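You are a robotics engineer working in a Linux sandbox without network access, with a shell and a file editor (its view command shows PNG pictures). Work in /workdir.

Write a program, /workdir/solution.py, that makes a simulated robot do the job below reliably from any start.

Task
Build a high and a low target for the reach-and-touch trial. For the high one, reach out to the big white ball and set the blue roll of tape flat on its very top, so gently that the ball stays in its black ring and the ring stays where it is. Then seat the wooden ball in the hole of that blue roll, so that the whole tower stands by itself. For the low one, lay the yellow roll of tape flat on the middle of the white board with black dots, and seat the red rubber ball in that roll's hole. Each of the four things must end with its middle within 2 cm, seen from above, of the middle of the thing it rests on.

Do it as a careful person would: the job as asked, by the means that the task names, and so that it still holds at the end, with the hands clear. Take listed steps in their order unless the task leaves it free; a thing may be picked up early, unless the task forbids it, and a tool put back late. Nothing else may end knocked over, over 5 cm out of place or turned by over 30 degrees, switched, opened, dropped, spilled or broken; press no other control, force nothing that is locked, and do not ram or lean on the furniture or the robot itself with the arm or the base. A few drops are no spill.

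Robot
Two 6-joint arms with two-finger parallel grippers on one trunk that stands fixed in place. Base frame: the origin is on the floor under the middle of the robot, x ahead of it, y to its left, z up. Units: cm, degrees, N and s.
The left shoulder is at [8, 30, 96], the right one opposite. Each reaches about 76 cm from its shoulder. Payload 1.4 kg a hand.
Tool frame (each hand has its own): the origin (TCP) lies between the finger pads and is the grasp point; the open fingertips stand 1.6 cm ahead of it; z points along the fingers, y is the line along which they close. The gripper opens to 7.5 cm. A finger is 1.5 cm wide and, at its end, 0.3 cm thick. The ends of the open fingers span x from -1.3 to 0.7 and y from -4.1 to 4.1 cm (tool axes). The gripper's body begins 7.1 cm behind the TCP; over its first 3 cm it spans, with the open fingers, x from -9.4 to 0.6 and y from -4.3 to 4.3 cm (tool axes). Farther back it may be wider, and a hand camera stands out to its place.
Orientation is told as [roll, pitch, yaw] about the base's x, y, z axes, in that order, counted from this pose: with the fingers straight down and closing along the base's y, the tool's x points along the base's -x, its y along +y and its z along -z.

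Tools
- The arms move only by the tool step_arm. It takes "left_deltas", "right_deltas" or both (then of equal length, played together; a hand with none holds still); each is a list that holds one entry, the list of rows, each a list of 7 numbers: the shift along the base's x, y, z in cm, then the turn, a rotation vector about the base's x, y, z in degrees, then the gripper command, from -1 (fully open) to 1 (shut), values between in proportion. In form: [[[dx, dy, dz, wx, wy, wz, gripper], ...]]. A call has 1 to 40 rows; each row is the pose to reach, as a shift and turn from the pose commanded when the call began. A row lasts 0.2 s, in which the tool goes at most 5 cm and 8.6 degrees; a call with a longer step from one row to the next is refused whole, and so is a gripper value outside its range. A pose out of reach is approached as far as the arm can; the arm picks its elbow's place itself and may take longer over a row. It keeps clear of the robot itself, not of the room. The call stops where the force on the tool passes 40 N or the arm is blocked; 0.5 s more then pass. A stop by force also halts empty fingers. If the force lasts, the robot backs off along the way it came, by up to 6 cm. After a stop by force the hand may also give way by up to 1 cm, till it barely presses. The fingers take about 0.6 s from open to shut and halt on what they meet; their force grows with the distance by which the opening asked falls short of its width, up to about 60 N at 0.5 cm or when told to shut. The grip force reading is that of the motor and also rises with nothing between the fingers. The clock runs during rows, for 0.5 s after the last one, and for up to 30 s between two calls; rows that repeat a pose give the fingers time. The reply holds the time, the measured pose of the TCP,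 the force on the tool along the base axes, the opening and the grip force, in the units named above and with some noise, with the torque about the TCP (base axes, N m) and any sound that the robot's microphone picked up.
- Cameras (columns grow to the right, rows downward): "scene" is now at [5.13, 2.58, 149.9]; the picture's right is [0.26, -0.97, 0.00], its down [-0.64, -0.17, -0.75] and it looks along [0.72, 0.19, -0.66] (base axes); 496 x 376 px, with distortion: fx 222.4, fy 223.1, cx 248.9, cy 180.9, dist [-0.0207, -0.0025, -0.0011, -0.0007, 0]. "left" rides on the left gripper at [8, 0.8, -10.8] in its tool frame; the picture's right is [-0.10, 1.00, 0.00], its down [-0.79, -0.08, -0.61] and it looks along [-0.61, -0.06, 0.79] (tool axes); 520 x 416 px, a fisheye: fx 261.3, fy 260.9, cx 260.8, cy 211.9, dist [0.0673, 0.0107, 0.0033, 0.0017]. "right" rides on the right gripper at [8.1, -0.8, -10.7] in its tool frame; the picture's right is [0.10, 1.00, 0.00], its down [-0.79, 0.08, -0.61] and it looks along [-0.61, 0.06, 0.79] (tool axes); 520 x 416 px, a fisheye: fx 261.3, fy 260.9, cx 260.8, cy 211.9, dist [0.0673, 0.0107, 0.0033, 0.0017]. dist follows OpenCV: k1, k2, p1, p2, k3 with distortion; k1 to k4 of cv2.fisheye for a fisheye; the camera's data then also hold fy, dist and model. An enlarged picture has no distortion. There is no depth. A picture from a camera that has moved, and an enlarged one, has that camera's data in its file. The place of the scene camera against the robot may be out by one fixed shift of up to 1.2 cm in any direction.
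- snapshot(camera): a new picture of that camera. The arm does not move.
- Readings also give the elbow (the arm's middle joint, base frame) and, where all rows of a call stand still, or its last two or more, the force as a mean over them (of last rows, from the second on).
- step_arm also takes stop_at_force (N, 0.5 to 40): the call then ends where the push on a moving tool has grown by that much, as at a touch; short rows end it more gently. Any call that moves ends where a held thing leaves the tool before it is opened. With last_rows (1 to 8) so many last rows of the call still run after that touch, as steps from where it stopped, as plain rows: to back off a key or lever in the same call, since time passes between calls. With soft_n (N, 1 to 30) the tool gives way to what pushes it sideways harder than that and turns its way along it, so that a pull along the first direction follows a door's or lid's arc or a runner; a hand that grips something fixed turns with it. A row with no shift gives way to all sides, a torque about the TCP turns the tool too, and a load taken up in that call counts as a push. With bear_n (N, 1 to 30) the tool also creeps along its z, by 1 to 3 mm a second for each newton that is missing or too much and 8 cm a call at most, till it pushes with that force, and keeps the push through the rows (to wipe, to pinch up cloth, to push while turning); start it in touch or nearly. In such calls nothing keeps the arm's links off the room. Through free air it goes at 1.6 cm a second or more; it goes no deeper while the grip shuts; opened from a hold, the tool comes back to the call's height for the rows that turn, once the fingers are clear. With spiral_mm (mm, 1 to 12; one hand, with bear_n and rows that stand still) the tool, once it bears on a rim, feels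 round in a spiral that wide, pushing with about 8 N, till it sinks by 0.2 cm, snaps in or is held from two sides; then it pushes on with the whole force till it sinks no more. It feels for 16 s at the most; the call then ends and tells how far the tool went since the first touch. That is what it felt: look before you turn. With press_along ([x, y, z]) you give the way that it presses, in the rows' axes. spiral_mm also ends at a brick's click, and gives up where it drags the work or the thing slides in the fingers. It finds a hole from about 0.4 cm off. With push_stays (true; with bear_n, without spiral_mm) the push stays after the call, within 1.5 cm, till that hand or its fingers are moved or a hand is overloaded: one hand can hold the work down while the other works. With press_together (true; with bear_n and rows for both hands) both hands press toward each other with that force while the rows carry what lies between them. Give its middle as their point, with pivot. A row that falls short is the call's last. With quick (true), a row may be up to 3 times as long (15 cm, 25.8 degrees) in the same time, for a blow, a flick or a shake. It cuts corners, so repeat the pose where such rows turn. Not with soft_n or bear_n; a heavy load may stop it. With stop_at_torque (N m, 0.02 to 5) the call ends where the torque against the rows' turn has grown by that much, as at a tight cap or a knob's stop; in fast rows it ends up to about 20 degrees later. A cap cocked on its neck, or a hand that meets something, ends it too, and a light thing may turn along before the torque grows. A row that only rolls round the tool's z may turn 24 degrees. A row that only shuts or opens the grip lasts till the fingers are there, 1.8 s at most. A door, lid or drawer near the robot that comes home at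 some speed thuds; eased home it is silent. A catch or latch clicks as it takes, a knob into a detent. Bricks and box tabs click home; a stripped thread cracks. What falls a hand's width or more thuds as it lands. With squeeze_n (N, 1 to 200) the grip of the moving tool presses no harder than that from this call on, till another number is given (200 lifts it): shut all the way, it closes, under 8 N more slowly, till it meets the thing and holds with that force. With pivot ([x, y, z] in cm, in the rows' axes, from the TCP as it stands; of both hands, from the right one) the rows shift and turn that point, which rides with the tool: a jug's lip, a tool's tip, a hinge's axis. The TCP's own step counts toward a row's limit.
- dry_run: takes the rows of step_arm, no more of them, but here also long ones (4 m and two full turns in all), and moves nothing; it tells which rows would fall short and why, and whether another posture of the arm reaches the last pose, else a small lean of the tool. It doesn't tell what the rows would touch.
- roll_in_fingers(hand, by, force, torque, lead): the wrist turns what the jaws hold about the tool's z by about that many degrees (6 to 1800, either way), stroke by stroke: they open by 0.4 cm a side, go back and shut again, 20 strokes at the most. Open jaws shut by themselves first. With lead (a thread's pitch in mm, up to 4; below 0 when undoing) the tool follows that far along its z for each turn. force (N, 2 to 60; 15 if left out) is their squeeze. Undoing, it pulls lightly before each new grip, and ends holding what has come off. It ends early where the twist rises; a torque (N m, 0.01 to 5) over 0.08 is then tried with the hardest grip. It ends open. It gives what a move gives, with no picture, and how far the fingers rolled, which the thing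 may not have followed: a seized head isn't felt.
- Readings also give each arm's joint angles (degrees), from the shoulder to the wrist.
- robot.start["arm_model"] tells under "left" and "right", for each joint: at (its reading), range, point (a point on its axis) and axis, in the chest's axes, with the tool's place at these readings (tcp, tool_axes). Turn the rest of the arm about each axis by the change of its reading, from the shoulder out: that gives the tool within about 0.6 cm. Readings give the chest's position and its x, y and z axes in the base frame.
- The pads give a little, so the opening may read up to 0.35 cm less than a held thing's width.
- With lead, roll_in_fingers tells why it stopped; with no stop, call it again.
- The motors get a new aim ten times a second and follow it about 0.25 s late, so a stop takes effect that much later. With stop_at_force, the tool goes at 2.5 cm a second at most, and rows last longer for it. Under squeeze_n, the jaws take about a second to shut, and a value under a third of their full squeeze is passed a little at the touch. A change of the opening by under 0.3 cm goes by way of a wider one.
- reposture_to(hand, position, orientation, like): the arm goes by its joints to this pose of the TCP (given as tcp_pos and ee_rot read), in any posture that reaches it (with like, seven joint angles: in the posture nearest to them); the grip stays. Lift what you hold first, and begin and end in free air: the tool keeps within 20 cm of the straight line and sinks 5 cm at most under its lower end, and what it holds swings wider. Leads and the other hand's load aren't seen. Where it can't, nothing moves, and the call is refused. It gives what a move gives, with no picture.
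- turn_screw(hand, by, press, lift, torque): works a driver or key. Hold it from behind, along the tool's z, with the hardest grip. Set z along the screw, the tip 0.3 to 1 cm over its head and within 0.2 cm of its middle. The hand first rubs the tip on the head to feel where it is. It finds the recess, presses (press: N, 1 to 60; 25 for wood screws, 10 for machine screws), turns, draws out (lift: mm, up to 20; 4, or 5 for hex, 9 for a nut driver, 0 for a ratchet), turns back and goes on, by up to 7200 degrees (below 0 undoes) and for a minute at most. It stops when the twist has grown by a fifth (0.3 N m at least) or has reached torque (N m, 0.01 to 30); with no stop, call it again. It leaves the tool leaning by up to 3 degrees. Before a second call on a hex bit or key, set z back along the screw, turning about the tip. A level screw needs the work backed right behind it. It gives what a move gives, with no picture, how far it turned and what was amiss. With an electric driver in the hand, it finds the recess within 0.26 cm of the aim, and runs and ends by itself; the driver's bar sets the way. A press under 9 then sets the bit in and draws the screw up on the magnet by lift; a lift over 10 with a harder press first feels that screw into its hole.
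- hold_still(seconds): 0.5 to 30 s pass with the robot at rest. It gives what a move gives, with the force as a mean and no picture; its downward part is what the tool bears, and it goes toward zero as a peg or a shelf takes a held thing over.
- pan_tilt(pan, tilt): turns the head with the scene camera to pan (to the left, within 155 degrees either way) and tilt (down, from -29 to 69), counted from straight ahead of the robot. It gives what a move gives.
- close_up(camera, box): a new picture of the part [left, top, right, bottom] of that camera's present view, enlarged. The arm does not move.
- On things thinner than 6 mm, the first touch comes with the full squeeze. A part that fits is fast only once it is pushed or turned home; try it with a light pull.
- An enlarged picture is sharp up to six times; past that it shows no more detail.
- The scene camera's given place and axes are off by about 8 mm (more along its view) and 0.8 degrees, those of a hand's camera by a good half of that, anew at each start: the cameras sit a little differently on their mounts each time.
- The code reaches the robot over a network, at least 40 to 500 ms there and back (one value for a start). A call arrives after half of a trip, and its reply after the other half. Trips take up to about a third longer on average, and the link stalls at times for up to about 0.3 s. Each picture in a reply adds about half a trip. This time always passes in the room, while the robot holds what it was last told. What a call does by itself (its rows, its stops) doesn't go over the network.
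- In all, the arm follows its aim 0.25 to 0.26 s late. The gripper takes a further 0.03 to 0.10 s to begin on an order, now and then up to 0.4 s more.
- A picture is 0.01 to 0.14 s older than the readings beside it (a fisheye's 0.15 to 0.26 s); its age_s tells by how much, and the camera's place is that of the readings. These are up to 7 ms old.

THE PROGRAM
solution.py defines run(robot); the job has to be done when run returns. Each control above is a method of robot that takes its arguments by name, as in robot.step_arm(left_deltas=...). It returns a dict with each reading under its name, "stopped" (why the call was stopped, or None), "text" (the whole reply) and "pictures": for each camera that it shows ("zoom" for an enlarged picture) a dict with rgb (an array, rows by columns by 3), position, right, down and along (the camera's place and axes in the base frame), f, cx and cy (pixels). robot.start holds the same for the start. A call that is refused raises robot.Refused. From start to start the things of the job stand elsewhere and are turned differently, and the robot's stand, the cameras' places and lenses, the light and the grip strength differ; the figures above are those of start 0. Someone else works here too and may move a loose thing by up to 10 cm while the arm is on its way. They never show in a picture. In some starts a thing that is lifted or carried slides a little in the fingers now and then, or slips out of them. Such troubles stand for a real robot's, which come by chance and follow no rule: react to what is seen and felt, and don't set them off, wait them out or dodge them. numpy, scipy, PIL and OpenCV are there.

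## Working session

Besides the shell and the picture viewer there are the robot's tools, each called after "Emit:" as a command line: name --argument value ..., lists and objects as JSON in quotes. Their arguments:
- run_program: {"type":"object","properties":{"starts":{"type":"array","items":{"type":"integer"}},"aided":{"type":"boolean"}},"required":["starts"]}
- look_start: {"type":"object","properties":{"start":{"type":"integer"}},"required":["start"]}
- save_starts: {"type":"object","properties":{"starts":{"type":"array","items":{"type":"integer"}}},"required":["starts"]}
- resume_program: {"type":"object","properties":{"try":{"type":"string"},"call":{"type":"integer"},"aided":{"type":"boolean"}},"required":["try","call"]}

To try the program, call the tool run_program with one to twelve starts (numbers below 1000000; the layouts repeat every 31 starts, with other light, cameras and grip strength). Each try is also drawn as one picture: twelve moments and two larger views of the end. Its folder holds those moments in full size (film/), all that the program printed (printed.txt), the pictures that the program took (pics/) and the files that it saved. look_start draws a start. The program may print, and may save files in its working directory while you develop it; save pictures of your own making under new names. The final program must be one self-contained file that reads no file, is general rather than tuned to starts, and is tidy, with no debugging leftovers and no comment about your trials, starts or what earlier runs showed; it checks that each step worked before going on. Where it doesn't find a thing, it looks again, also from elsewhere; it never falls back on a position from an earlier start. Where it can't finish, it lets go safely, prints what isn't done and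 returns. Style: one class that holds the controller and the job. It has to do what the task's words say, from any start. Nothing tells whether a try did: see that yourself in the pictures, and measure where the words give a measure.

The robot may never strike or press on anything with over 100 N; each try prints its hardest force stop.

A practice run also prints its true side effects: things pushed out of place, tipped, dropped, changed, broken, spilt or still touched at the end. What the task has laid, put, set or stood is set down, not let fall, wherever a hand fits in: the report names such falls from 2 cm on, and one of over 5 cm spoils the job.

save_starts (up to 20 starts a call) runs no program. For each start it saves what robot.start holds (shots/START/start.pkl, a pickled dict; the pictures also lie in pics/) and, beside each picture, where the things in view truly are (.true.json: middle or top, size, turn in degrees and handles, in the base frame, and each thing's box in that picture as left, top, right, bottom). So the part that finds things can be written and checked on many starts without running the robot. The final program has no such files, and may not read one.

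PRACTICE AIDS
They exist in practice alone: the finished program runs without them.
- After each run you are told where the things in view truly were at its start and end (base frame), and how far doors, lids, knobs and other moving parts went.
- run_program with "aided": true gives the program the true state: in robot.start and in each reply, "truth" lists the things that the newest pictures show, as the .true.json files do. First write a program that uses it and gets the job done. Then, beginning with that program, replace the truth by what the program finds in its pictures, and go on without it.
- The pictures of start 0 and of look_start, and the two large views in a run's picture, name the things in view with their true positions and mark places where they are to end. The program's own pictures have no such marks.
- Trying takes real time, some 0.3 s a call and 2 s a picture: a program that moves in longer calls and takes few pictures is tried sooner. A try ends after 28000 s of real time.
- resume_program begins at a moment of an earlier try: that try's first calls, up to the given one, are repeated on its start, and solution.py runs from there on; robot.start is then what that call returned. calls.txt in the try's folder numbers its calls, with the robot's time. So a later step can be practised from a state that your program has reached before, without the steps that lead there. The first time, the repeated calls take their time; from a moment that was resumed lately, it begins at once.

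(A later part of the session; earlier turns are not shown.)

Emit:
run_program --starts '[212,213,214,215,216,217,218,219,220,221,222,223]'

```text
start 212: the program ran to its end; ended at 375 s after 174 calls; force stops 0; side effects: none; picture: runs/026_start212/film.png
truly, at the start (base frame, cm): insulating tape middle [56.2, -18.8, 85.9], turned 28.0 degrees; white ball middle [71.0, -22.0, 90.2], turned -90.0 degrees; wooden ball middle [45.0, -7.0, 87.5], turned -90.0 degrees; insulating tape middle [51.3, 21.4, 85.9], turned -30.0 degrees; dot calibration board middle [54.0, 3.0, 85.3], turned -90.0 degrees; red ball middle [42.0, 20.0, 88.0], turned -90.0 degrees; turntable switch middle [62.2, 37.0, 90.5], turned to -25.0 degrees (shut -25.0, open 25.0); speed dial middle [62.8, 22.0, 91.0], turned to -50.0 degrees (shut -50.0, open 50.0); touch probe middle [46.0, 53.9, 86.0], turned -90.0 degrees; touch meter switch middle [63.3, 7.8, 91.0], turned to 25.0 degrees (shut -25.0, open 25.0); rubber ball ring middle [71.0, -22.0, 85.7], turned -90.0 degrees; zero button middle [62.9, -1.5, 90.9], slid to -0.0 (shut 0.0, open 0.4); turntable platter middle [77.5, 28.2, 90.6], turned to 0.0 degrees (shut 0.0, open 360.0); reset button middle [73.0, 48.5, 89.9], slid to -0.0 (shut 0.0, open 0.4); roll timer switch middle [72.3, 55.5, 90.0], turned to -25.0 degrees (shut -25.0, open 25.0)
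truly, at the end (base frame, cm): insulating tape middle [71.0, -22.2, 95.9], turned 18.0 degrees; white ball middle [71.0, -22.0, 90.2], turned -90.0 degrees; wooden ball middle [70.9, -22.2, 98.6], turned -117.0 degrees; insulating tape middle [53.8, 3.1, 86.5], turned -45.0 degrees; dot calibration board middle [54.0, 3.0, 85.3], turned -90.0 degrees; red ball middle [53.8, 3.1, 89.9], turned -105.0 degrees; touch probe middle [46.0, 53.9, 86.0], turned -90.0 degrees; speed dial middle [62.8, 22.0, 91.0], turned to -50.0 degrees (shut -50.0, open 50.0); reset button middle [73.0, 48.5, 89.9], slid to -0.0 (shut 0.0, open 0.4); rubber ball ring middle [71.0, -22.0, 85.7], turned -90.0 degrees
truly, parts that move: turntable switch turns from -25 (shut) to 25 (open) degrees: -25 at the start, -25 to -25 on the way, -25 at the end; speed dial turns from -50 (shut) to 50 (open) degrees: -50 at the start, -50 to -50 on the way, -50 at the end; touch meter switch turns from -25 (shut) to 25 (open) degrees: 25 at the start, 25 to 25 on the way, 25 at the end; zero button slides from 0 (shut) to 4 (open) mm: -0 at the start, -0 to -0 on the way, -0 at the end; turntable platter turns from 0 (shut) to 360 (open) degrees: 0 at the start, 0 to 0 on the way, 0 at the end; reset button slides from 0 (shut) to 4 (open) mm: -0 at the start, -0 to -0 on the way, -0 at the end; roll timer switch turns from -25 (shut) to 25 (open) degrees: -25 at the start, -25 to -25 on the way, -25 at the end; touch meter cup slides from -1 (shut) to 6 (open) mm: 0 at the start, 0 to 0 on the way, 0 at the end

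start 213: the program ran to its end; ended at 247 s after 147 calls; force stops 0; side effects: none; picture: runs/026_start213/film.png
truly, at the start (base frame, cm): insulating tape middle [45.9, -21.3, 85.9], turned -154.0 degrees; white ball middle [66.0, -27.0, 90.2], turned -90.0 degrees; wooden ball middle [40.0, -12.0, 87.5], turned -90.0 degrees; insulating tape middle [49.8, 13.5, 85.9], turned -45.0 degrees; dot calibration board middle [49.0, -2.0, 85.3], turned -90.0 degrees; red ball middle [37.0, 15.0, 88.0], turned -90.0 degrees; turntable switch middle [57.2, 32.0, 90.5], turned to -25.0 degrees (shut -25.0, open 25.0); speed dial middle [57.8, 17.0, 91.0], turned to -50.0 degrees (shut -50.0, open 50.0); touch probe middle [41.0, 48.9, 86.0], turned -90.0 degrees; rubber ball ring middle [66.0, -27.0, 85.7], turned -90.0 degrees; zero button middle [57.9, -6.5, 90.9], slid to -0.0 (shut 0.0, open 0.4); reset button middle [68.0, 43.5, 89.9], slid to -0.0 (shut 0.0, open 0.4); touch meter switch middle [58.3, 2.8, 91.0], turned to 25.0 degrees (shut -25.0, open 25.0); turntable platter middle [72.5, 23.2, 90.6], turned to 0.0 degrees (shut 0.0, open 360.0); roll timer switch middle [67.3, 50.5, 90.0], turned to -25.0 degrees (shut -25.0, open 25.0); touch meter cup middle [71.0, -2.0, 92.0], slid to 0.0 (shut -0.1, open 0.6)
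truly, at the end (base frame, cm): insulating tape middle [65.9, -26.9, 95.9], turned -161.0 degrees; white ball middle [66.0, -27.0, 90.2], turned -90.0 degrees; wooden ball middle [65.9, -26.8, 98.6], turned -119.0 degrees; insulating tape middle [48.9, -1.9, 86.5], turned -58.0 degrees; dot calibration board middle [49.0, -2.0, 85.3], turned -90.0 degrees; red ball middle [48.9, -1.9, 89.9], turned -112.0 degrees; touch probe middle [41.0, 48.9, 86.0], turned -90.0 degrees; reset button middle [68.0, 43.5, 89.9], slid to -0.0 (shut 0.0, open 0.4); speed dial middle [57.8, 17.0, 91.0], turned to -50.0 degrees (shut -50.0, open 50.0); rubber ball ring middle [66.0, -27.0, 85.7], turned -90.0 degrees; blue ball middle [60.2, 72.5, 88.2], turned -90.0 degrees; ball tray middle [64.0, 72.5, 86.3], turned -90.0 degrees; zero button middle [57.9, -6.5, 90.9], slid to -0.0 (shut 0.0, open 0.4)
truly, parts that move: turntable switch turns from -25 (shut) to 25 (open) degrees: -25 at the start, -25 to -25 on the way, -25 at the end; speed dial turns from -50 (shut) to 50 (open) degrees: -50 at the start, -50 to -50 on the way, -50 at the end; zero button slides from 0 (shut) to 4 (open) mm: -0 at the start, -0 to -0 on the way, -0 at the end; reset button slides from 0 (shut) to 4 (open) mm: -0 at the start, -0 to -0 on the way, -0 at the end; touch meter switch turns from -25 (shut) to 25 (open) degrees: 25 at the start, 25 to 25 on the way, 25 at the end; turntable platter turns from 0 (shut) to 360 (open) degrees: 0 at the start, 0 to 0 on the way, 0 at the end; roll timer switch turns from -25 (shut) to 25 (open) degrees: -25 at the start, -25 to -25 on the way, -25 at the end; touch meter cup slides from -1 (shut) to 6 (open) mm: 0 at the start, 0 to 0 on the way, 0 at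 the end

start 214: the program ran to its end; ended at 254 s after 157 calls; force stops 0; side effects: none; picture: runs/026_start214/film.png
truly, at the start (base frame, cm): insulating tape middle [58.3, -16.2, 85.9], turned -45.0 degrees; white ball middle [71.0, -22.0, 90.2], turned -90.0 degrees; wooden ball middle [45.0, -7.0, 87.5], turned -90.0 degrees; insulating tape middle [53.1, 19.4, 85.9], turned 88.0 degrees; dot calibration board middle [54.0, 3.0, 85.3], turned -90.0 degrees; red ball middle [42.0, 20.0, 88.0], turned -90.0 degrees; turntable switch middle [62.2, 37.0, 90.5], turned to -25.0 degrees (shut -25.0, open 25.0); speed dial middle [62.8, 22.0, 91.0], turned to -50.0 degrees (shut -50.0, open 50.0); touch probe middle [46.0, 53.9, 86.0], turned -90.0 degrees; rubber ball ring middle [71.0, -22.0, 85.7], turned -90.0 degrees; touch meter switch middle [63.3, 7.8, 91.0], turned to 25.0 degrees (shut -25.0, open 25.0); zero button middle [62.9, -1.5, 90.9], slid to -0.0 (shut 0.0, open 0.4); turntable platter middle [77.5, 28.2, 90.6], turned to 0.0 degrees (shut 0.0, open 360.0); reset button middle [73.0, 48.5, 89.9], slid to -0.0 (shut 0.0, open 0.4); roll timer switch middle [72.3, 55.5, 90.0], turned to -25.0 degrees (shut -25.0, open 25.0)
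truly, at the end (base frame, cm): insulating tape middle [70.9, -21.8, 95.9], turned -90.0 degrees; white ball middle [71.0, -22.0, 90.2], turned -90.0 degrees; wooden ball middle [70.8, -21.7, 98.6], turned -110.0 degrees; insulating tape middle [53.8, 3.0, 86.5], turned 88.0 degrees; dot calibration board middle [54.0, 3.0, 85.3], turned -90.0 degrees; red ball middle [53.8, 3.0, 89.9], turned -105.0 degrees; touch probe middle [46.0, 53.9, 86.0], turned -90.0 degrees; turntable switch middle [62.2, 37.0, 90.5], turned to -25.0 degrees (shut -25.0, open 25.0); speed dial middle [62.8, 22.0, 91.0], turned to -50.0 degrees (shut -50.0, open 50.0); reset button middle [73.0, 48.5, 89.9], slid to -0.0 (shut 0.0, open 0.4); roll timer switch middle [72.3, 55.5, 90.0], turned to -25.0 degrees (shut -25.0, open 25.0)
truly, parts that move: turntable switch turns from -25 (shut) to 25 (open) degrees: -25 at the start, -25 to -25 on the way, -25 at the end; speed dial turns from -50 (shut) to 50 (open) degrees: -50 at the start, -50 to -50 on the way, -50 at the end; touch meter switch turns from -25 (shut) to 25 (open) degrees: 25 at the start, 25 to 25 on the way, 25 at the end; zero button slides from 0 (shut) to 4 (open) mm: -0 at the start, -0 to -0 on the way, -0 at the end; turntable platter turns from 0 (shut) to 360 (open) degrees: 0 at the start, 0 to 0 on the way, 0 at the end; reset button slides from 0 (shut) to 4 (open) mm: -0 at the start, -0 to -0 on the way, -0 at the end; roll timer switch turns from -25 (shut) to 25 (open) degrees: -25 at the start, -25 to -25 on the way, -25 at the end; touch meter cup slides from -1 (shut) to 6 (open) mm: 0 at the start, 0 to 0 on the way, 0 at the end

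start 215: the program ran to its end; ended at 322 s after 180 calls; force stops 0; side effects: none; picture: runs/026_start215/film.png
truly, at the start (base frame, cm): insulating tape middle [60.7, -17.0, 85.9], turned -80.0 degrees; white ball middle [71.0, -22.0, 90.2], turned -90.0 degrees; wooden ball middle [45.0, -7.0, 87.5], turned -90.0 degrees; insulating tape middle [52.7, 16.8, 85.9], turned -123.0 degrees; dot calibration board middle [54.0, 3.0, 85.3], turned -90.0 degrees; red ball middle [42.0, 20.0, 88.0], turned -90.0 degrees; speed dial middle [62.8, 22.0, 91.0], turned to -50.0 degrees (shut -50.0, open 50.0); touch probe middle [46.0, 53.9, 86.0], turned -90.0 degrees; rubber ball ring middle [71.0, -22.0, 85.7], turned -90.0 degrees; touch meter switch middle [63.3, 7.8, 91.0], turned to 25.0 degrees (shut -25.0, open 25.0); zero button middle [62.9, -1.5, 90.9], slid to -0.0 (shut 0.0, open 0.4); turntable platter middle [77.5, 28.2, 90.6], turned to 0.0 degrees (shut 0.0, open 360.0); reset button middle [73.0, 48.5, 89.9], slid to -0.0 (shut 0.0, open 0.4); roll timer switch middle [72.3, 55.5, 90.0], turned to -25.0 degrees (shut -25.0, open 25.0)
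truly, at the end (base frame, cm): insulating tape middle [70.9, -22.1, 95.9], turned -80.0 degrees; white ball middle [71.0, -22.0, 90.2], turned -90.0 degrees; wooden ball middle [70.8, -22.1, 98.6], turned -116.0 degrees; insulating tape middle [53.7, 3.2, 86.5], turned -106.0 degrees; dot calibration board middle [54.0, 3.0, 85.3], turned -90.0 degrees; red ball middle [53.7, 3.2, 89.9], turned -106.0 degrees; touch probe middle [46.0, 53.9, 86.0], turned -90.0 degrees; turntable switch middle [62.2, 37.0, 90.5], turned to -25.0 degrees (shut -25.0, open 25.0); speed dial middle [62.8, 22.0, 91.0], turned to -50.0 degrees (shut -50.0, open 50.0); reset button middle [73.0, 48.5, 89.9], slid to -0.0 (shut 0.0, open 0.4); roll timer switch middle [72.3, 55.5, 90.0], turned to -25.0 degrees (shut -25.0, open 25.0)
truly, parts that move: speed dial turns from -50 (shut) to 50 (open) degrees: -50 at the start, -50 to -50 on the way, -50 at the end; touch meter switch turns from -25 (shut) to 25 (open) degrees: 25 at the start, 25 to 25 on the way, 25 at the end; zero button slides from 0 (shut) to 4 (open) mm: -0 at the start, -0 to -0 on the way, -0 at the end; turntable platter turns from 0 (shut) to 360 (open) degrees: 0 at the start, 0 to 0 on the way, 0 at the end; reset button slides from 0 (shut) to 4 (open) mm: -0 at the start, -0 to -0 on the way, -0 at the end; roll timer switch turns from -25 (shut) to 25 (open) degrees: -25 at the start, -25 to -25 on the way, -25 at the end; turntable switch turns from -25 (shut) to 25 (open) degrees: -25 at the start, -25 to -25 on the way, -25 at the end; touch meter cup slides from -1 (shut) to 6 (open) mm: 0 at the start, 0 to 0 on the way, 0 at the end

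start 216: the program ran to its end; ended at 244 s after 140 calls; force stops 0; side effects: none; picture: runs/026_start216/film.png
truly, at the start (base frame, cm): insulating tape middle [53.2, -14.5, 85.9], turned -104.0 degrees; white ball middle [66.0, -22.0, 90.2], turned -90.0 degrees; wooden ball middle [40.0, -7.0, 87.5], turned -90.0 degrees; insulating tape middle [50.0, 18.2, 85.9], turned -151.0 degrees; dot calibration board middle [49.0, 3.0, 85.3], turned -90.0 degrees; red ball middle [37.0, 20.0, 88.0], turned -90.0 degrees; speed dial middle [57.8, 22.0, 91.0], turned to -50.0 degrees (shut -50.0, open 50.0); rubber ball ring middle [66.0, -22.0, 85.7], turned -90.0 degrees; touch probe middle [41.0, 53.9, 86.0], turned -90.0 degrees; touch meter switch middle [58.3, 7.8, 91.0], turned to 25.0 degrees (shut -25.0, open 25.0); turntable platter middle [72.5, 28.2, 90.6], turned to 0.0 degrees (shut 0.0, open 360.0); reset button middle [68.0, 48.5, 89.9], slid to -0.0 (shut 0.0, open 0.4); zero button middle [57.9, -1.5, 90.9], slid to -0.0 (shut 0.0, open 0.4); roll timer switch middle [67.3, 55.5, 90.0], turned to -25.0 degrees (shut -25.0, open 25.0); touch meter cup middle [71.0, 3.0, 92.0], slid to 0.0 (shut -0.1, open 0.6)
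truly, at the end (base frame, cm): insulating tape middle [66.1, -22.1, 95.9], turned -141.0 degrees; white ball middle [66.0, -22.0, 90.2], turned -90.0 degrees; wooden ball middle [66.2, -22.2, 98.6], turned -109.0 degrees; insulating tape middle [49.2, 2.7, 86.5], turned 172.0 degrees; dot calibration board middle [49.0, 3.0, 85.3], turned -90.0 degrees; red ball middle [49.2, 2.7, 89.9], turned -105.0 degrees; touch probe middle [41.0, 53.9, 86.0], turned -90.0 degrees; speed dial middle [57.8, 22.0, 91.0], turned to -50.0 degrees (shut -50.0, open 50.0); reset button middle [68.0, 48.5, 89.9], slid to -0.0 (shut 0.0, open 0.4); turntable platter middle [72.5, 28.2, 90.6], turned to 0.0 degrees (shut 0.0, open 360.0); rubber ball ring middle [66.0, -22.0, 85.7], turned -90.0 degrees; touch meter switch middle [58.3, 7.8, 91.0], turned to 25.0 degrees (shut -25.0, open 25.0); blue ball middle [60.2, 77.5, 88.2], turned -90.0 degrees
truly, parts that move: speed dial turns from -50 (shut) to 50 (open) degrees: -50 at the start, -50 to -50 on the way, -50 at the end; touch meter switch turns from -25 (shut) to 25 (open) degrees: 25 at the start, 25 to 25 on the way, 25 at the end; turntable platter turns from 0 (shut) to 360 (open) degrees: 0 at the start, 0 to 0 on the way, 0 at the end; reset button slides from 0 (shut) to 4 (open) mm: -0 at the start, -0 to -0 on the way, -0 at the end; zero button slides from 0 (shut) to 4 (open) mm: -0 at the start, -0 to -0 on the way, -0 at the end; roll timer switch turns from -25 (shut) to 25 (open) degrees: -25 at the start, -25 to -25 on the way, -25 at the end; touch meter cup slides from -1 (shut) to 6 (open) mm: 0 at the start, 0 to 0 on the way, 0 at the end; turntable switch turns from -25 (shut) to 25 (open) degrees: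 -25 at the start, -25 to -25 on the way, -25 at the end

start 217: the program ran to its end; ended at 338 s after 162 calls; force stops 0; side effects: none; picture: runs/026_start217/film.png
truly, at the start (base frame, cm): insulating tape middle [54.4, -17.6, 85.9], turned -99.0 degrees; white ball middle [71.0, -22.0, 90.2], turned -90.0 degrees; wooden ball middle [45.0, -7.0, 87.5], turned -90.0 degrees; insulating tape middle [53.2, 15.9, 85.9], turned -22.0 degrees; dot calibration board middle [54.0, 3.0, 85.3], turned -90.0 degrees; red ball middle [42.0, 20.0, 88.0], turned -90.0 degrees; speed dial middle [62.8, 22.0, 91.0], turned to -50.0 degrees (shut -50.0, open 50.0); touch probe middle [46.0, 53.9, 86.0], turned -90.0 degrees; touch meter switch middle [63.3, 7.8, 91.0], turned to 25.0 degrees (shut -25.0, open 25.0); rubber ball ring middle [71.0, -22.0, 85.7], turned -90.0 degrees; zero button middle [62.9, -1.5, 90.9], slid to -0.0 (shut 0.0, open 0.4); turntable platter middle [77.5, 28.2, 90.6], turned to 0.0 degrees (shut 0.0, open 360.0); reset button middle [73.0, 48.5, 89.9], slid to -0.0 (shut 0.0, open 0.4); roll timer switch middle [72.3, 55.5, 90.0], turned to -25.0 degrees (shut -25.0, open 25.0)
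truly, at the end (base frame, cm): insulating tape middle [70.8, -22.2, 95.9], turned -119.0 degrees; white ball middle [71.0, -22.0, 90.2], turned -90.0 degrees; wooden ball middle [70.8, -22.3, 98.6], turned -104.0 degrees; insulating tape middle [53.9, 3.0, 86.5], turned -55.0 degrees; dot calibration board middle [54.0, 3.0, 85.3], turned -90.0 degrees; red ball middle [53.9, 3.0, 89.9], turned -105.0 degrees; touch probe middle [46.0, 53.9, 86.0], turned -90.0 degrees; speed dial middle [62.8, 22.0, 91.0], turned to -50.0 degrees (shut -50.0, open 50.0); reset button middle [73.0, 48.5, 89.9], slid to -0.0 (shut 0.0, open 0.4)
truly, parts that move: speed dial turns from -50 (shut) to 50 (open) degrees: -50 at the start, -50 to -50 on the way, -50 at the end; touch meter switch turns from -25 (shut) to 25 (open) degrees: 25 at the start, 25 to 25 on the way, 25 at the end; zero button slides from 0 (shut) to 4 (open) mm: -0 at the start, -0 to -0 on the way, -0 at the end; turntable platter turns from 0 (shut) to 360 (open) degrees: 0 at the start, 0 to 0 on the way, 0 at the end; reset button slides from 0 (shut) to 4 (open) mm: -0 at the start, -0 to -0 on the way, -0 at the end; roll timer switch turns from -25 (shut) to 25 (open) degrees: -25 at the start, -25 to -25 on the way, -25 at the end; turntable switch turns from -25 (shut) to 25 (open) degrees: -25 at the start, -25 to -25 on the way, -25 at the end; touch meter cup slides from -1 (shut) to 6 (open) mm: 0 at the start, 0 to 0 on the way, 0 at the end
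Trouble: the blue roll slipped out of the fingers.

start 218: the program ran to its end; ended at 273 s after 140 calls; force stops 0; side effects: none; picture: runs/026_start218/film.png
truly, at the start (base frame, cm): insulating tape middle [50.3, -16.1, 85.9], turned -152.0 degrees; white ball middle [71.0, -22.0, 90.2], turned -90.0 degrees; wooden ball middle [45.0, -7.0, 87.5], turned -90.0 degrees; insulating tape middle [51.0, 20.1, 85.9], turned 68.0 degrees; dot calibration board middle [54.0, 3.0, 85.3], turned -90.0 degrees; red ball middle [42.0, 20.0, 88.0], turned -90.0 degrees; speed dial middle [62.8, 22.0, 91.0], turned to -50.0 degrees (shut -50.0, open 50.0); touch probe middle [46.0, 53.9, 86.0], turned -90.0 degrees; rubber ball ring middle [71.0, -22.0, 85.7], turned -90.0 degrees; touch meter switch middle [63.3, 7.8, 91.0], turned to 25.0 degrees (shut -25.0, open 25.0); zero button middle [62.9, -1.5, 90.9], slid to -0.0 (shut 0.0, open 0.4); turntable platter middle [77.5, 28.2, 90.6], turned to 0.0 degrees (shut 0.0, open 360.0); reset button middle [73.0, 48.5, 89.9], slid to -0.0 (shut 0.0, open 0.4); roll timer switch middle [72.3, 55.5, 90.0], turned to -25.0 degrees (shut -25.0, open 25.0)
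truly, at the end (base frame, cm): insulating tape middle [70.9, -22.0, 95.9], turned -160.0 degrees; white ball middle [71.0, -22.0, 90.2], turned -90.0 degrees; wooden ball middle [70.8, -21.9, 98.6], turned -108.0 degrees; insulating tape middle [53.9, 3.0, 86.5], turned 61.0 degrees; dot calibration board middle [54.0, 3.0, 85.3], turned -90.0 degrees; red ball middle [53.9, 3.0, 89.9], turned -106.0 degrees; touch probe middle [46.0, 53.9, 86.0], turned -90.0 degrees; speed dial middle [62.8, 22.0, 91.0], turned to -50.0 degrees (shut -50.0, open 50.0); reset button middle [73.0, 48.5, 89.9], slid to -0.0 (shut 0.0, open 0.4)
truly, parts that move: speed dial turns from -50 (shut) to 50 (open) degrees: -50 at the start, -50 to -50 on the way, -50 at the end; touch meter switch turns from -25 (shut) to 25 (open) degrees: 25 at the start, 25 to 25 on the way, 25 at the end; zero button slides from 0 (shut) to 4 (open) mm: -0 at the start, -0 to -0 on the way, -0 at the end; turntable platter turns from 0 (shut) to 360 (open) degrees: 0 at the start, 0 to 0 on the way, 0 at the end; reset button slides from 0 (shut) to 4 (open) mm: -0 at the start, -0 to -0 on the way, -0 at the end; roll timer switch turns from -25 (shut) to 25 (open) degrees: -25 at the start, -25 to -25 on the way, -25 at the end; turntable switch turns from -25 (shut) to 25 (open) degrees: -25 at the start, -25 to -25 on the way, -25 at the end; touch meter cup slides from -1 (shut) to 6 (open) mm: 0 at the start, 0 to 0 on the way, 0 at the end

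start 219: the program ran to its end; ended at 416 s after 208 calls; force stops 0; side effects: none; picture: runs/026_start219/film.png
truly, at the start (base frame, cm): insulating tape middle [60.2, -12.4, 85.9], turned -74.0 degrees; white ball middle [71.0, -22.0, 90.2], turned -90.0 degrees; wooden ball middle [45.0, -7.0, 87.5], turned -90.0 degrees; insulating tape middle [42.6, 11.3, 85.9], turned -18.0 degrees; dot calibration board middle [54.0, 3.0, 85.3], turned -90.0 degrees; red ball middle [42.0, 20.0, 88.0], turned -90.0 degrees; turntable switch middle [62.2, 37.0, 90.5], turned to -25.0 degrees (shut -25.0, open 25.0); speed dial middle [62.8, 22.0, 91.0], turned to -50.0 degrees (shut -50.0, open 50.0); touch probe middle [46.0, 53.9, 86.0], turned -90.0 degrees; touch meter switch middle [63.3, 7.8, 91.0], turned to 25.0 degrees (shut -25.0, open 25.0); rubber ball ring middle [71.0, -22.0, 85.7], turned -90.0 degrees; zero button middle [62.9, -1.5, 90.9], slid to -0.0 (shut 0.0, open 0.4); turntable platter middle [77.5, 28.2, 90.6], turned to 0.0 degrees (shut 0.0, open 360.0); reset button middle [73.0, 48.5, 89.9], slid to -0.0 (shut 0.0, open 0.4); roll timer switch middle [72.3, 55.5, 90.0], turned to -25.0 degrees (shut -25.0, open 25.0)
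truly, at the end (base frame, cm): insulating tape middle [71.0, -22.1, 95.9], turned -97.0 degrees; white ball middle [71.0, -22.0, 90.2], turned -90.0 degrees; wooden ball middle [71.0, -22.1, 98.6], turned -108.0 degrees; insulating tape middle [54.0, 3.0, 86.5], turned -33.0 degrees; dot calibration board middle [54.0, 3.0, 85.3], turned -90.0 degrees; red ball middle [54.0, 3.0, 89.9], turned -104.0 degrees; touch probe middle [46.0, 53.9, 86.0], turned -90.0 degrees; turntable switch middle [62.2, 37.0, 90.5], turned to -25.0 degrees (shut -25.0, open 25.0); speed dial middle [62.8, 22.0, 91.0], turned to -50.0 degrees (shut -50.0, open 50.0); reset button middle [73.0, 48.5, 89.9], slid to -0.0 (shut 0.0, open 0.4); roll timer switch middle [72.3, 55.5, 90.0], turned to -25.0 degrees (shut -25.0, open 25.0)
truly, parts that move: turntable switch turns from -25 (shut) to 25 (open) degrees: -25 at the start, -25 to -25 on the way, -25 at the end; speed dial turns from -50 (shut) to 50 (open) degrees: -50 at the start, -50 to -50 on the way, -50 at the end; touch meter switch turns from -25 (shut) to 25 (open) degrees: 25 at the start, 25 to 25 on the way, 25 at the end; zero button slides from 0 (shut) to 4 (open) mm: -0 at the start, -0 to -0 on the way, -0 at the end; turntable platter turns from 0 (shut) to 360 (open) degrees: 0 at the start, 0 to 0 on the way, 0 at the end; reset button slides from 0 (shut) to 4 (open) mm: -0 at the start, -0 to -0 on the way, -0 at the end; roll timer switch turns from -25 (shut) to 25 (open) degrees: -25 at the start, -25 to -25 on the way, -25 at the end; touch meter cup slides from -1 (shut) to 6 (open) mm: 0 at the start, 0 to 0 on the way, 0 at the end
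Trouble: the blue roll slipped out of the fingers.

start 220: the program ran to its end; ended at 269 s after 151 calls; force stops 0; side effects: none; picture: runs/026_start220/film.png
truly, at the start (base frame, cm): insulating tape middle [57.9, -15.9, 85.9], turned 53.0 degrees; white ball middle [71.0, -17.0, 90.2], turned -90.0 degrees; wooden ball middle [45.0, -2.0, 87.5], turned -90.0 degrees; insulating tape middle [56.1, 25.3, 85.9], turned 173.0 degrees; dot calibration board middle [54.0, 8.0, 85.3], turned -90.0 degrees; red ball middle [42.0, 25.0, 88.0], turned -90.0 degrees; speed dial middle [62.8, 27.0, 91.0], turned to -50.0 degrees (shut -50.0, open 50.0); rubber ball ring middle [71.0, -17.0, 85.7], turned -90.0 degrees; touch probe middle [46.0, 58.9, 86.0], turned -90.0 degrees; touch meter switch middle [63.3, 12.8, 91.0], turned to 25.0 degrees (shut -25.0, open 25.0); zero button middle [62.9, 3.5, 90.9], slid to -0.0 (shut 0.0, open 0.4)
truly, at the end (base frame, cm): insulating tape middle [70.9, -16.9, 95.9], turned 37.0 degrees; white ball middle [71.0, -17.0, 90.2], turned -90.0 degrees; wooden ball middle [70.9, -16.9, 98.6], turned -109.0 degrees; insulating tape middle [53.8, 8.1, 86.5], turned 121.0 degrees; dot calibration board middle [54.0, 8.0, 85.3], turned -90.0 degrees; red ball middle [53.8, 8.1, 89.9], turned -113.0 degrees; touch probe middle [46.0, 58.9, 86.0], turned -90.0 degrees; turntable switch middle [62.2, 42.0, 90.5], turned to -25.0 degrees (shut -25.0, open 25.0); speed dial middle [62.8, 27.0, 91.0], turned to -50.0 degrees (shut -50.0, open 50.0); reset button middle [73.0, 53.5, 89.9], slid to -0.0 (shut 0.0, open 0.4); roll timer switch middle [72.3, 60.5, 90.0], turned to -25.0 degrees (shut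 -25.0, open 25.0); touch meter switch middle [63.3, 12.8, 91.0], turned to 25.0 degrees (shut -25.0, open 25.0)
truly, parts that move: speed dial turns from -50 (shut) to 50 (open) degrees: -50 at the start, -50 to -50 on the way, -50 at the end; touch meter switch turns from -25 (shut) to 25 (open) degrees: 25 at the start, 25 to 25 on the way, 25 at the end; zero button slides from 0 (shut) to 4 (open) mm: -0 at the start, -0 to -0 on the way, -0 at the end; reset button slides from 0 (shut) to 4 (open) mm: -0 at the start, -0 to -0 on the way, -0 at the end; roll timer switch turns from -25 (shut) to 25 (open) degrees: -25 at the start, -25 to -25 on the way, -25 at the end; turntable switch turns from -25 (shut) to 25 (open) degrees: -25 at the start, -25 to -25 on the way, -25 at the end; touch meter cup slides from -1 (shut) to 6 (open) mm: 0 at the start, 0 to 0 on the way, 0 at the end; turntable platter turns from 0 (shut) to 360 (open) degrees: 0 at the start, 0 to 0 on the way, 0 at the end

start 221: the program ran to its end; ended at 268 s after 150 calls; force stops 0; side effects: none; picture: runs/026_start221/film.png
truly, at the start (base frame, cm): insulating tape middle [64.4, -25.8, 85.9], turned -133.0 degrees; white ball middle [76.0, -27.0, 90.2], turned -90.0 degrees; wooden ball middle [50.0, -12.0, 87.5], turned -90.0 degrees; insulating tape middle [57.5, 15.1, 85.9], turned 99.0 degrees; dot calibration board middle [59.0, -2.0, 85.3], turned -90.0 degrees; red ball middle [47.0, 15.0, 88.0], turned -90.0 degrees; touch probe middle [51.0, 48.9, 86.0], turned -90.0 degrees; turntable switch middle [67.2, 32.0, 90.5], turned to -25.0 degrees (shut -25.0, open 25.0); speed dial middle [67.8, 17.0, 91.0], turned to -50.0 degrees (shut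 -50.0, open 50.0); rubber ball ring middle [76.0, -27.0, 85.7], turned -90.0 degrees; zero button middle [67.9, -6.5, 90.9], slid to -0.0 (shut 0.0, open 0.4); touch meter switch middle [68.3, 2.8, 91.0], turned to 25.0 degrees (shut -25.0, open 25.0); reset button middle [78.0, 43.5, 89.9], slid to -0.0 (shut 0.0, open 0.4); roll timer switch middle [77.3, 50.5, 90.0], turned to -25.0 degrees (shut -25.0, open 25.0); turntable platter middle [82.5, 23.2, 90.6], turned to 0.0 degrees (shut 0.0, open 360.0)
truly, at the end (base frame, cm): insulating tape middle [76.2, -26.9, 95.9], turned -170.0 degrees; white ball middle [76.0, -27.0, 90.2], turned -90.0 degrees; wooden ball middle [76.2, -26.9, 98.6], turned -107.0 degrees; insulating tape middle [52.3, 3.0, 86.5], turned 103.0 degrees; dot calibration board middle [52.6, 2.9, 85.3], turned -91.0 degrees; red ball middle [52.3, 3.0, 89.9], turned -106.0 degrees; touch probe middle [51.0, 48.9, 86.0], turned -90.0 degrees
truly, parts that move: turntable switch turns from -25 (shut) to 25 (open) degrees: -25 at the start, -25 to -25 on the way, -25 at the end; speed dial turns from -50 (shut) to 50 (open) degrees: -50 at the start, -50 to -50 on the way, -50 at the end; zero button slides from 0 (shut) to 4 (open) mm: -0 at the start, -0 to -0 on the way, -0 at the end; touch meter switch turns from -25 (shut) to 25 (open) degrees: 25 at the start, 25 to 25 on the way, 25 at the end; reset button slides from 0 (shut) to 4 (open) mm: -0 at the start, -0 to -0 on the way, -0 at the end; roll timer switch turns from -25 (shut) to 25 (open) degrees: -25 at the start, -25 to -25 on the way, -25 at the end; turntable platter turns from 0 (shut) to 360 (open) degrees: 0 at the start, 0 to 0 on the way, 0 at the end; touch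 meter cup slides from -1 (shut) to 6 (open) mm: 0 at the start, 0 to 0 on the way, 0 at the end

start 222: the program ran to its end; ended at 242 s after 143 calls; force stops 0; side effects: none; picture: runs/026_start222/film.png
truly, at the start (base frame, cm): insulating tape middle [42.4, -10.1, 85.9], turned 131.0 degrees; white ball middle [66.0, -17.0, 90.2], turned -90.0 degrees; wooden ball middle [40.0, -2.0, 87.5], turned -90.0 degrees; insulating tape middle [48.2, 25.2, 85.9], turned -117.0 degrees; dot calibration board middle [49.0, 8.0, 85.3], turned -90.0 degrees; red ball middle [37.0, 25.0, 88.0], turned -90.0 degrees; speed dial middle [57.8, 27.0, 91.0], turned to -50.0 degrees (shut -50.0, open 50.0); turntable switch middle [57.2, 42.0, 90.5], turned to -25.0 degrees (shut -25.0, open 25.0); rubber ball ring middle [66.0, -17.0, 85.7], turned -90.0 degrees; touch meter switch middle [58.3, 12.8, 91.0], turned to 25.0 degrees (shut -25.0, open 25.0); touch probe middle [41.0, 58.9, 86.0], turned -90.0 degrees; zero button middle [57.9, 3.5, 90.9], slid to -0.0 (shut 0.0, open 0.4); turntable platter middle [72.5, 33.2, 90.6], turned to 0.0 degrees (shut 0.0, open 360.0); reset button middle [68.0, 53.5, 89.9], slid to -0.0 (shut 0.0, open 0.4)
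truly, at the end (base frame, cm): insulating tape middle [66.0, -17.2, 95.9], turned 101.0 degrees; white ball middle [66.0, -17.0, 90.2], turned -90.0 degrees; wooden ball middle [66.1, -17.4, 98.6], turned -125.0 degrees; insulating tape middle [43.6, 10.9, 86.5], turned -125.0 degrees; dot calibration board middle [43.7, 10.9, 85.3], turned -91.0 degrees; red ball middle [43.6, 10.9, 89.9], turned -105.0 degrees; turntable switch middle [57.2, 42.0, 90.5], turned to -25.0 degrees (shut -25.0, open 25.0); touch probe middle [41.0, 58.9, 86.0], turned -90.0 degrees; speed dial middle [57.8, 27.0, 91.0], turned to -50.0 degrees (shut -50.0, open 50.0); reset button middle [68.0, 53.5, 89.9], slid to -0.0 (shut 0.0, open 0.4); roll timer switch middle [67.3, 60.5, 90.0], turned to -25.0 degrees (shut -25.0, open 25.0); touch meter switch middle [58.3, 12.8, 91.0], turned to 25.0 degrees (shut -25.0, open 25.0); turntable platter middle [72.5, 33.2, 90.6], turned to 0.0 degrees (shut 0.0, open 360.0)
truly, parts that move: speed dial turns from -50 (shut) to 50 (open) degrees: -50 at the start, -50 to -50 on the way, -50 at the end; turntable switch turns from -25 (shut) to 25 (open) degrees: -25 at the start, -25 to -25 on the way, -25 at the end; touch meter switch turns from -25 (shut) to 25 (open) degrees: 25 at the start, 25 to 25 on the way, 25 at the end; zero button slides from 0 (shut) to 4 (open) mm: -0 at the start, -0 to -0 on the way, -0 at the end; turntable platter turns from 0 (shut) to 360 (open) degrees: 0 at the start, 0 to 0 on the way, 0 at the end; reset button slides from 0 (shut) to 4 (open) mm: -0 at the start, -0 to -0 on the way, -0 at the end; roll timer switch turns from -25 (shut) to 25 (open) degrees: -25 at the start, -25 to -25 on the way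, -25 at the end; touch meter cup slides from -1 (shut) to 6 (open) mm: 0 at the start, 0 to 0 on the way, 0 at the end

start 223: the program ran to its end; ended at 268 s after 155 calls; force stops 0; side effects: none; picture: runs/026_start223/film.png
truly, at the start (base frame, cm): insulating tape middle [50.2, -14.9, 85.9], turned 143.0 degrees; white ball middle [66.0, -22.0, 90.2], turned -90.0 degrees; wooden ball middle [40.0, -7.0, 87.5], turned -90.0 degrees; insulating tape middle [34.8, 11.4, 85.9], turned 164.0 degrees; dot calibration board middle [49.0, 3.0, 85.3], turned -90.0 degrees; red ball middle [37.0, 20.0, 88.0], turned -90.0 degrees; turntable switch middle [57.2, 37.0, 90.5], turned to -25.0 degrees (shut -25.0, open 25.0); speed dial middle [57.8, 22.0, 91.0], turned to -50.0 degrees (shut -50.0, open 50.0); rubber ball ring middle [66.0, -22.0, 85.7], turned -90.0 degrees; touch meter switch middle [58.3, 7.8, 91.0], turned to 25.0 degrees (shut -25.0, open 25.0); touch probe middle [41.0, 53.9, 86.0], turned -90.0 degrees; turntable platter middle [72.5, 28.2, 90.6], turned to 0.0 degrees (shut 0.0, open 360.0); zero button middle [57.9, -1.5, 90.9], slid to -0.0 (shut 0.0, open 0.4); reset button middle [68.0, 48.5, 89.9], slid to -0.0 (shut 0.0, open 0.4); roll timer switch middle [67.3, 55.5, 90.0], turned to -25.0 degrees (shut -25.0, open 25.0); touch meter cup middle [71.0, 3.0, 92.0], slid to 0.0 (shut -0.1, open 0.6)
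truly, at the end (base frame, cm): insulating tape middle [65.8, -22.0, 95.9], turned 105.0 degrees; white ball middle [66.0, -22.0, 90.2], turned -90.0 degrees; wooden ball middle [65.8, -22.0, 98.6], turned -119.0 degrees; insulating tape middle [49.1, 3.1, 86.5], turned 142.0 degrees; dot calibration board middle [49.0, 3.0, 85.3], turned -90.0 degrees; red ball middle [49.1, 3.1, 89.9], turned -105.0 degrees; touch probe middle [41.0, 53.9, 86.0], turned -90.0 degrees; turntable switch middle [57.2, 37.0, 90.5], turned to -25.0 degrees (shut -25.0, open 25.0); speed dial middle [57.8, 22.0, 91.0], turned to -50.0 degrees (shut -50.0, open 50.0); reset button middle [68.0, 48.5, 89.9], slid to -0.0 (shut 0.0, open 0.4); roll timer switch middle [67.3, 55.5, 90.0], turned to -25.0 degrees (shut -25.0, open 25.0); turntable platter middle [72.5, 28.2, 90.6], turned to 0.0 degrees (shut 0.0, open 360.0); rubber ball ring middle [66.0, -22.0, 85.7], turned -90.0 degrees; touch meter switch middle [58.3, 7.8, 91.0], turned to 25.0 degrees (shut -25.0, open 25.0); blue ball middle [60.2, 77.5, 88.2], turned -90.0 degrees
truly, parts that move: turntable switch turns from -25 (shut) to 25 (open) degrees: -25 at the start, -25 to -25 on the way, -25 at the end; speed dial turns from -50 (shut) to 50 (open) degrees: -50 at the start, -50 to -50 on the way, -50 at the end; touch meter switch turns from -25 (shut) to 25 (open) degrees: 25 at the start, 25 to 25 on the way, 25 at the end; turntable platter turns from 0 (shut) to 360 (open) degrees: 0 at the start, 0 to 0 on the way, 0 at the end; zero button slides from 0 (shut) to 4 (open) mm: -0 at the start, -0 to -0 on the way, -0 at the end; reset button slides from 0 (shut) to 4 (open) mm: -0 at the start, -0 to -0 on the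 way, -0 at the end; roll timer switch turns from -25 (shut) to 25 (open) degrees: -25 at the start, -25 to -25 on the way, -25 at the end; touch meter cup slides from -1 (shut) to 6 (open) mm: 0 at the start, 0 to 0 on the way, 0 at the end
```

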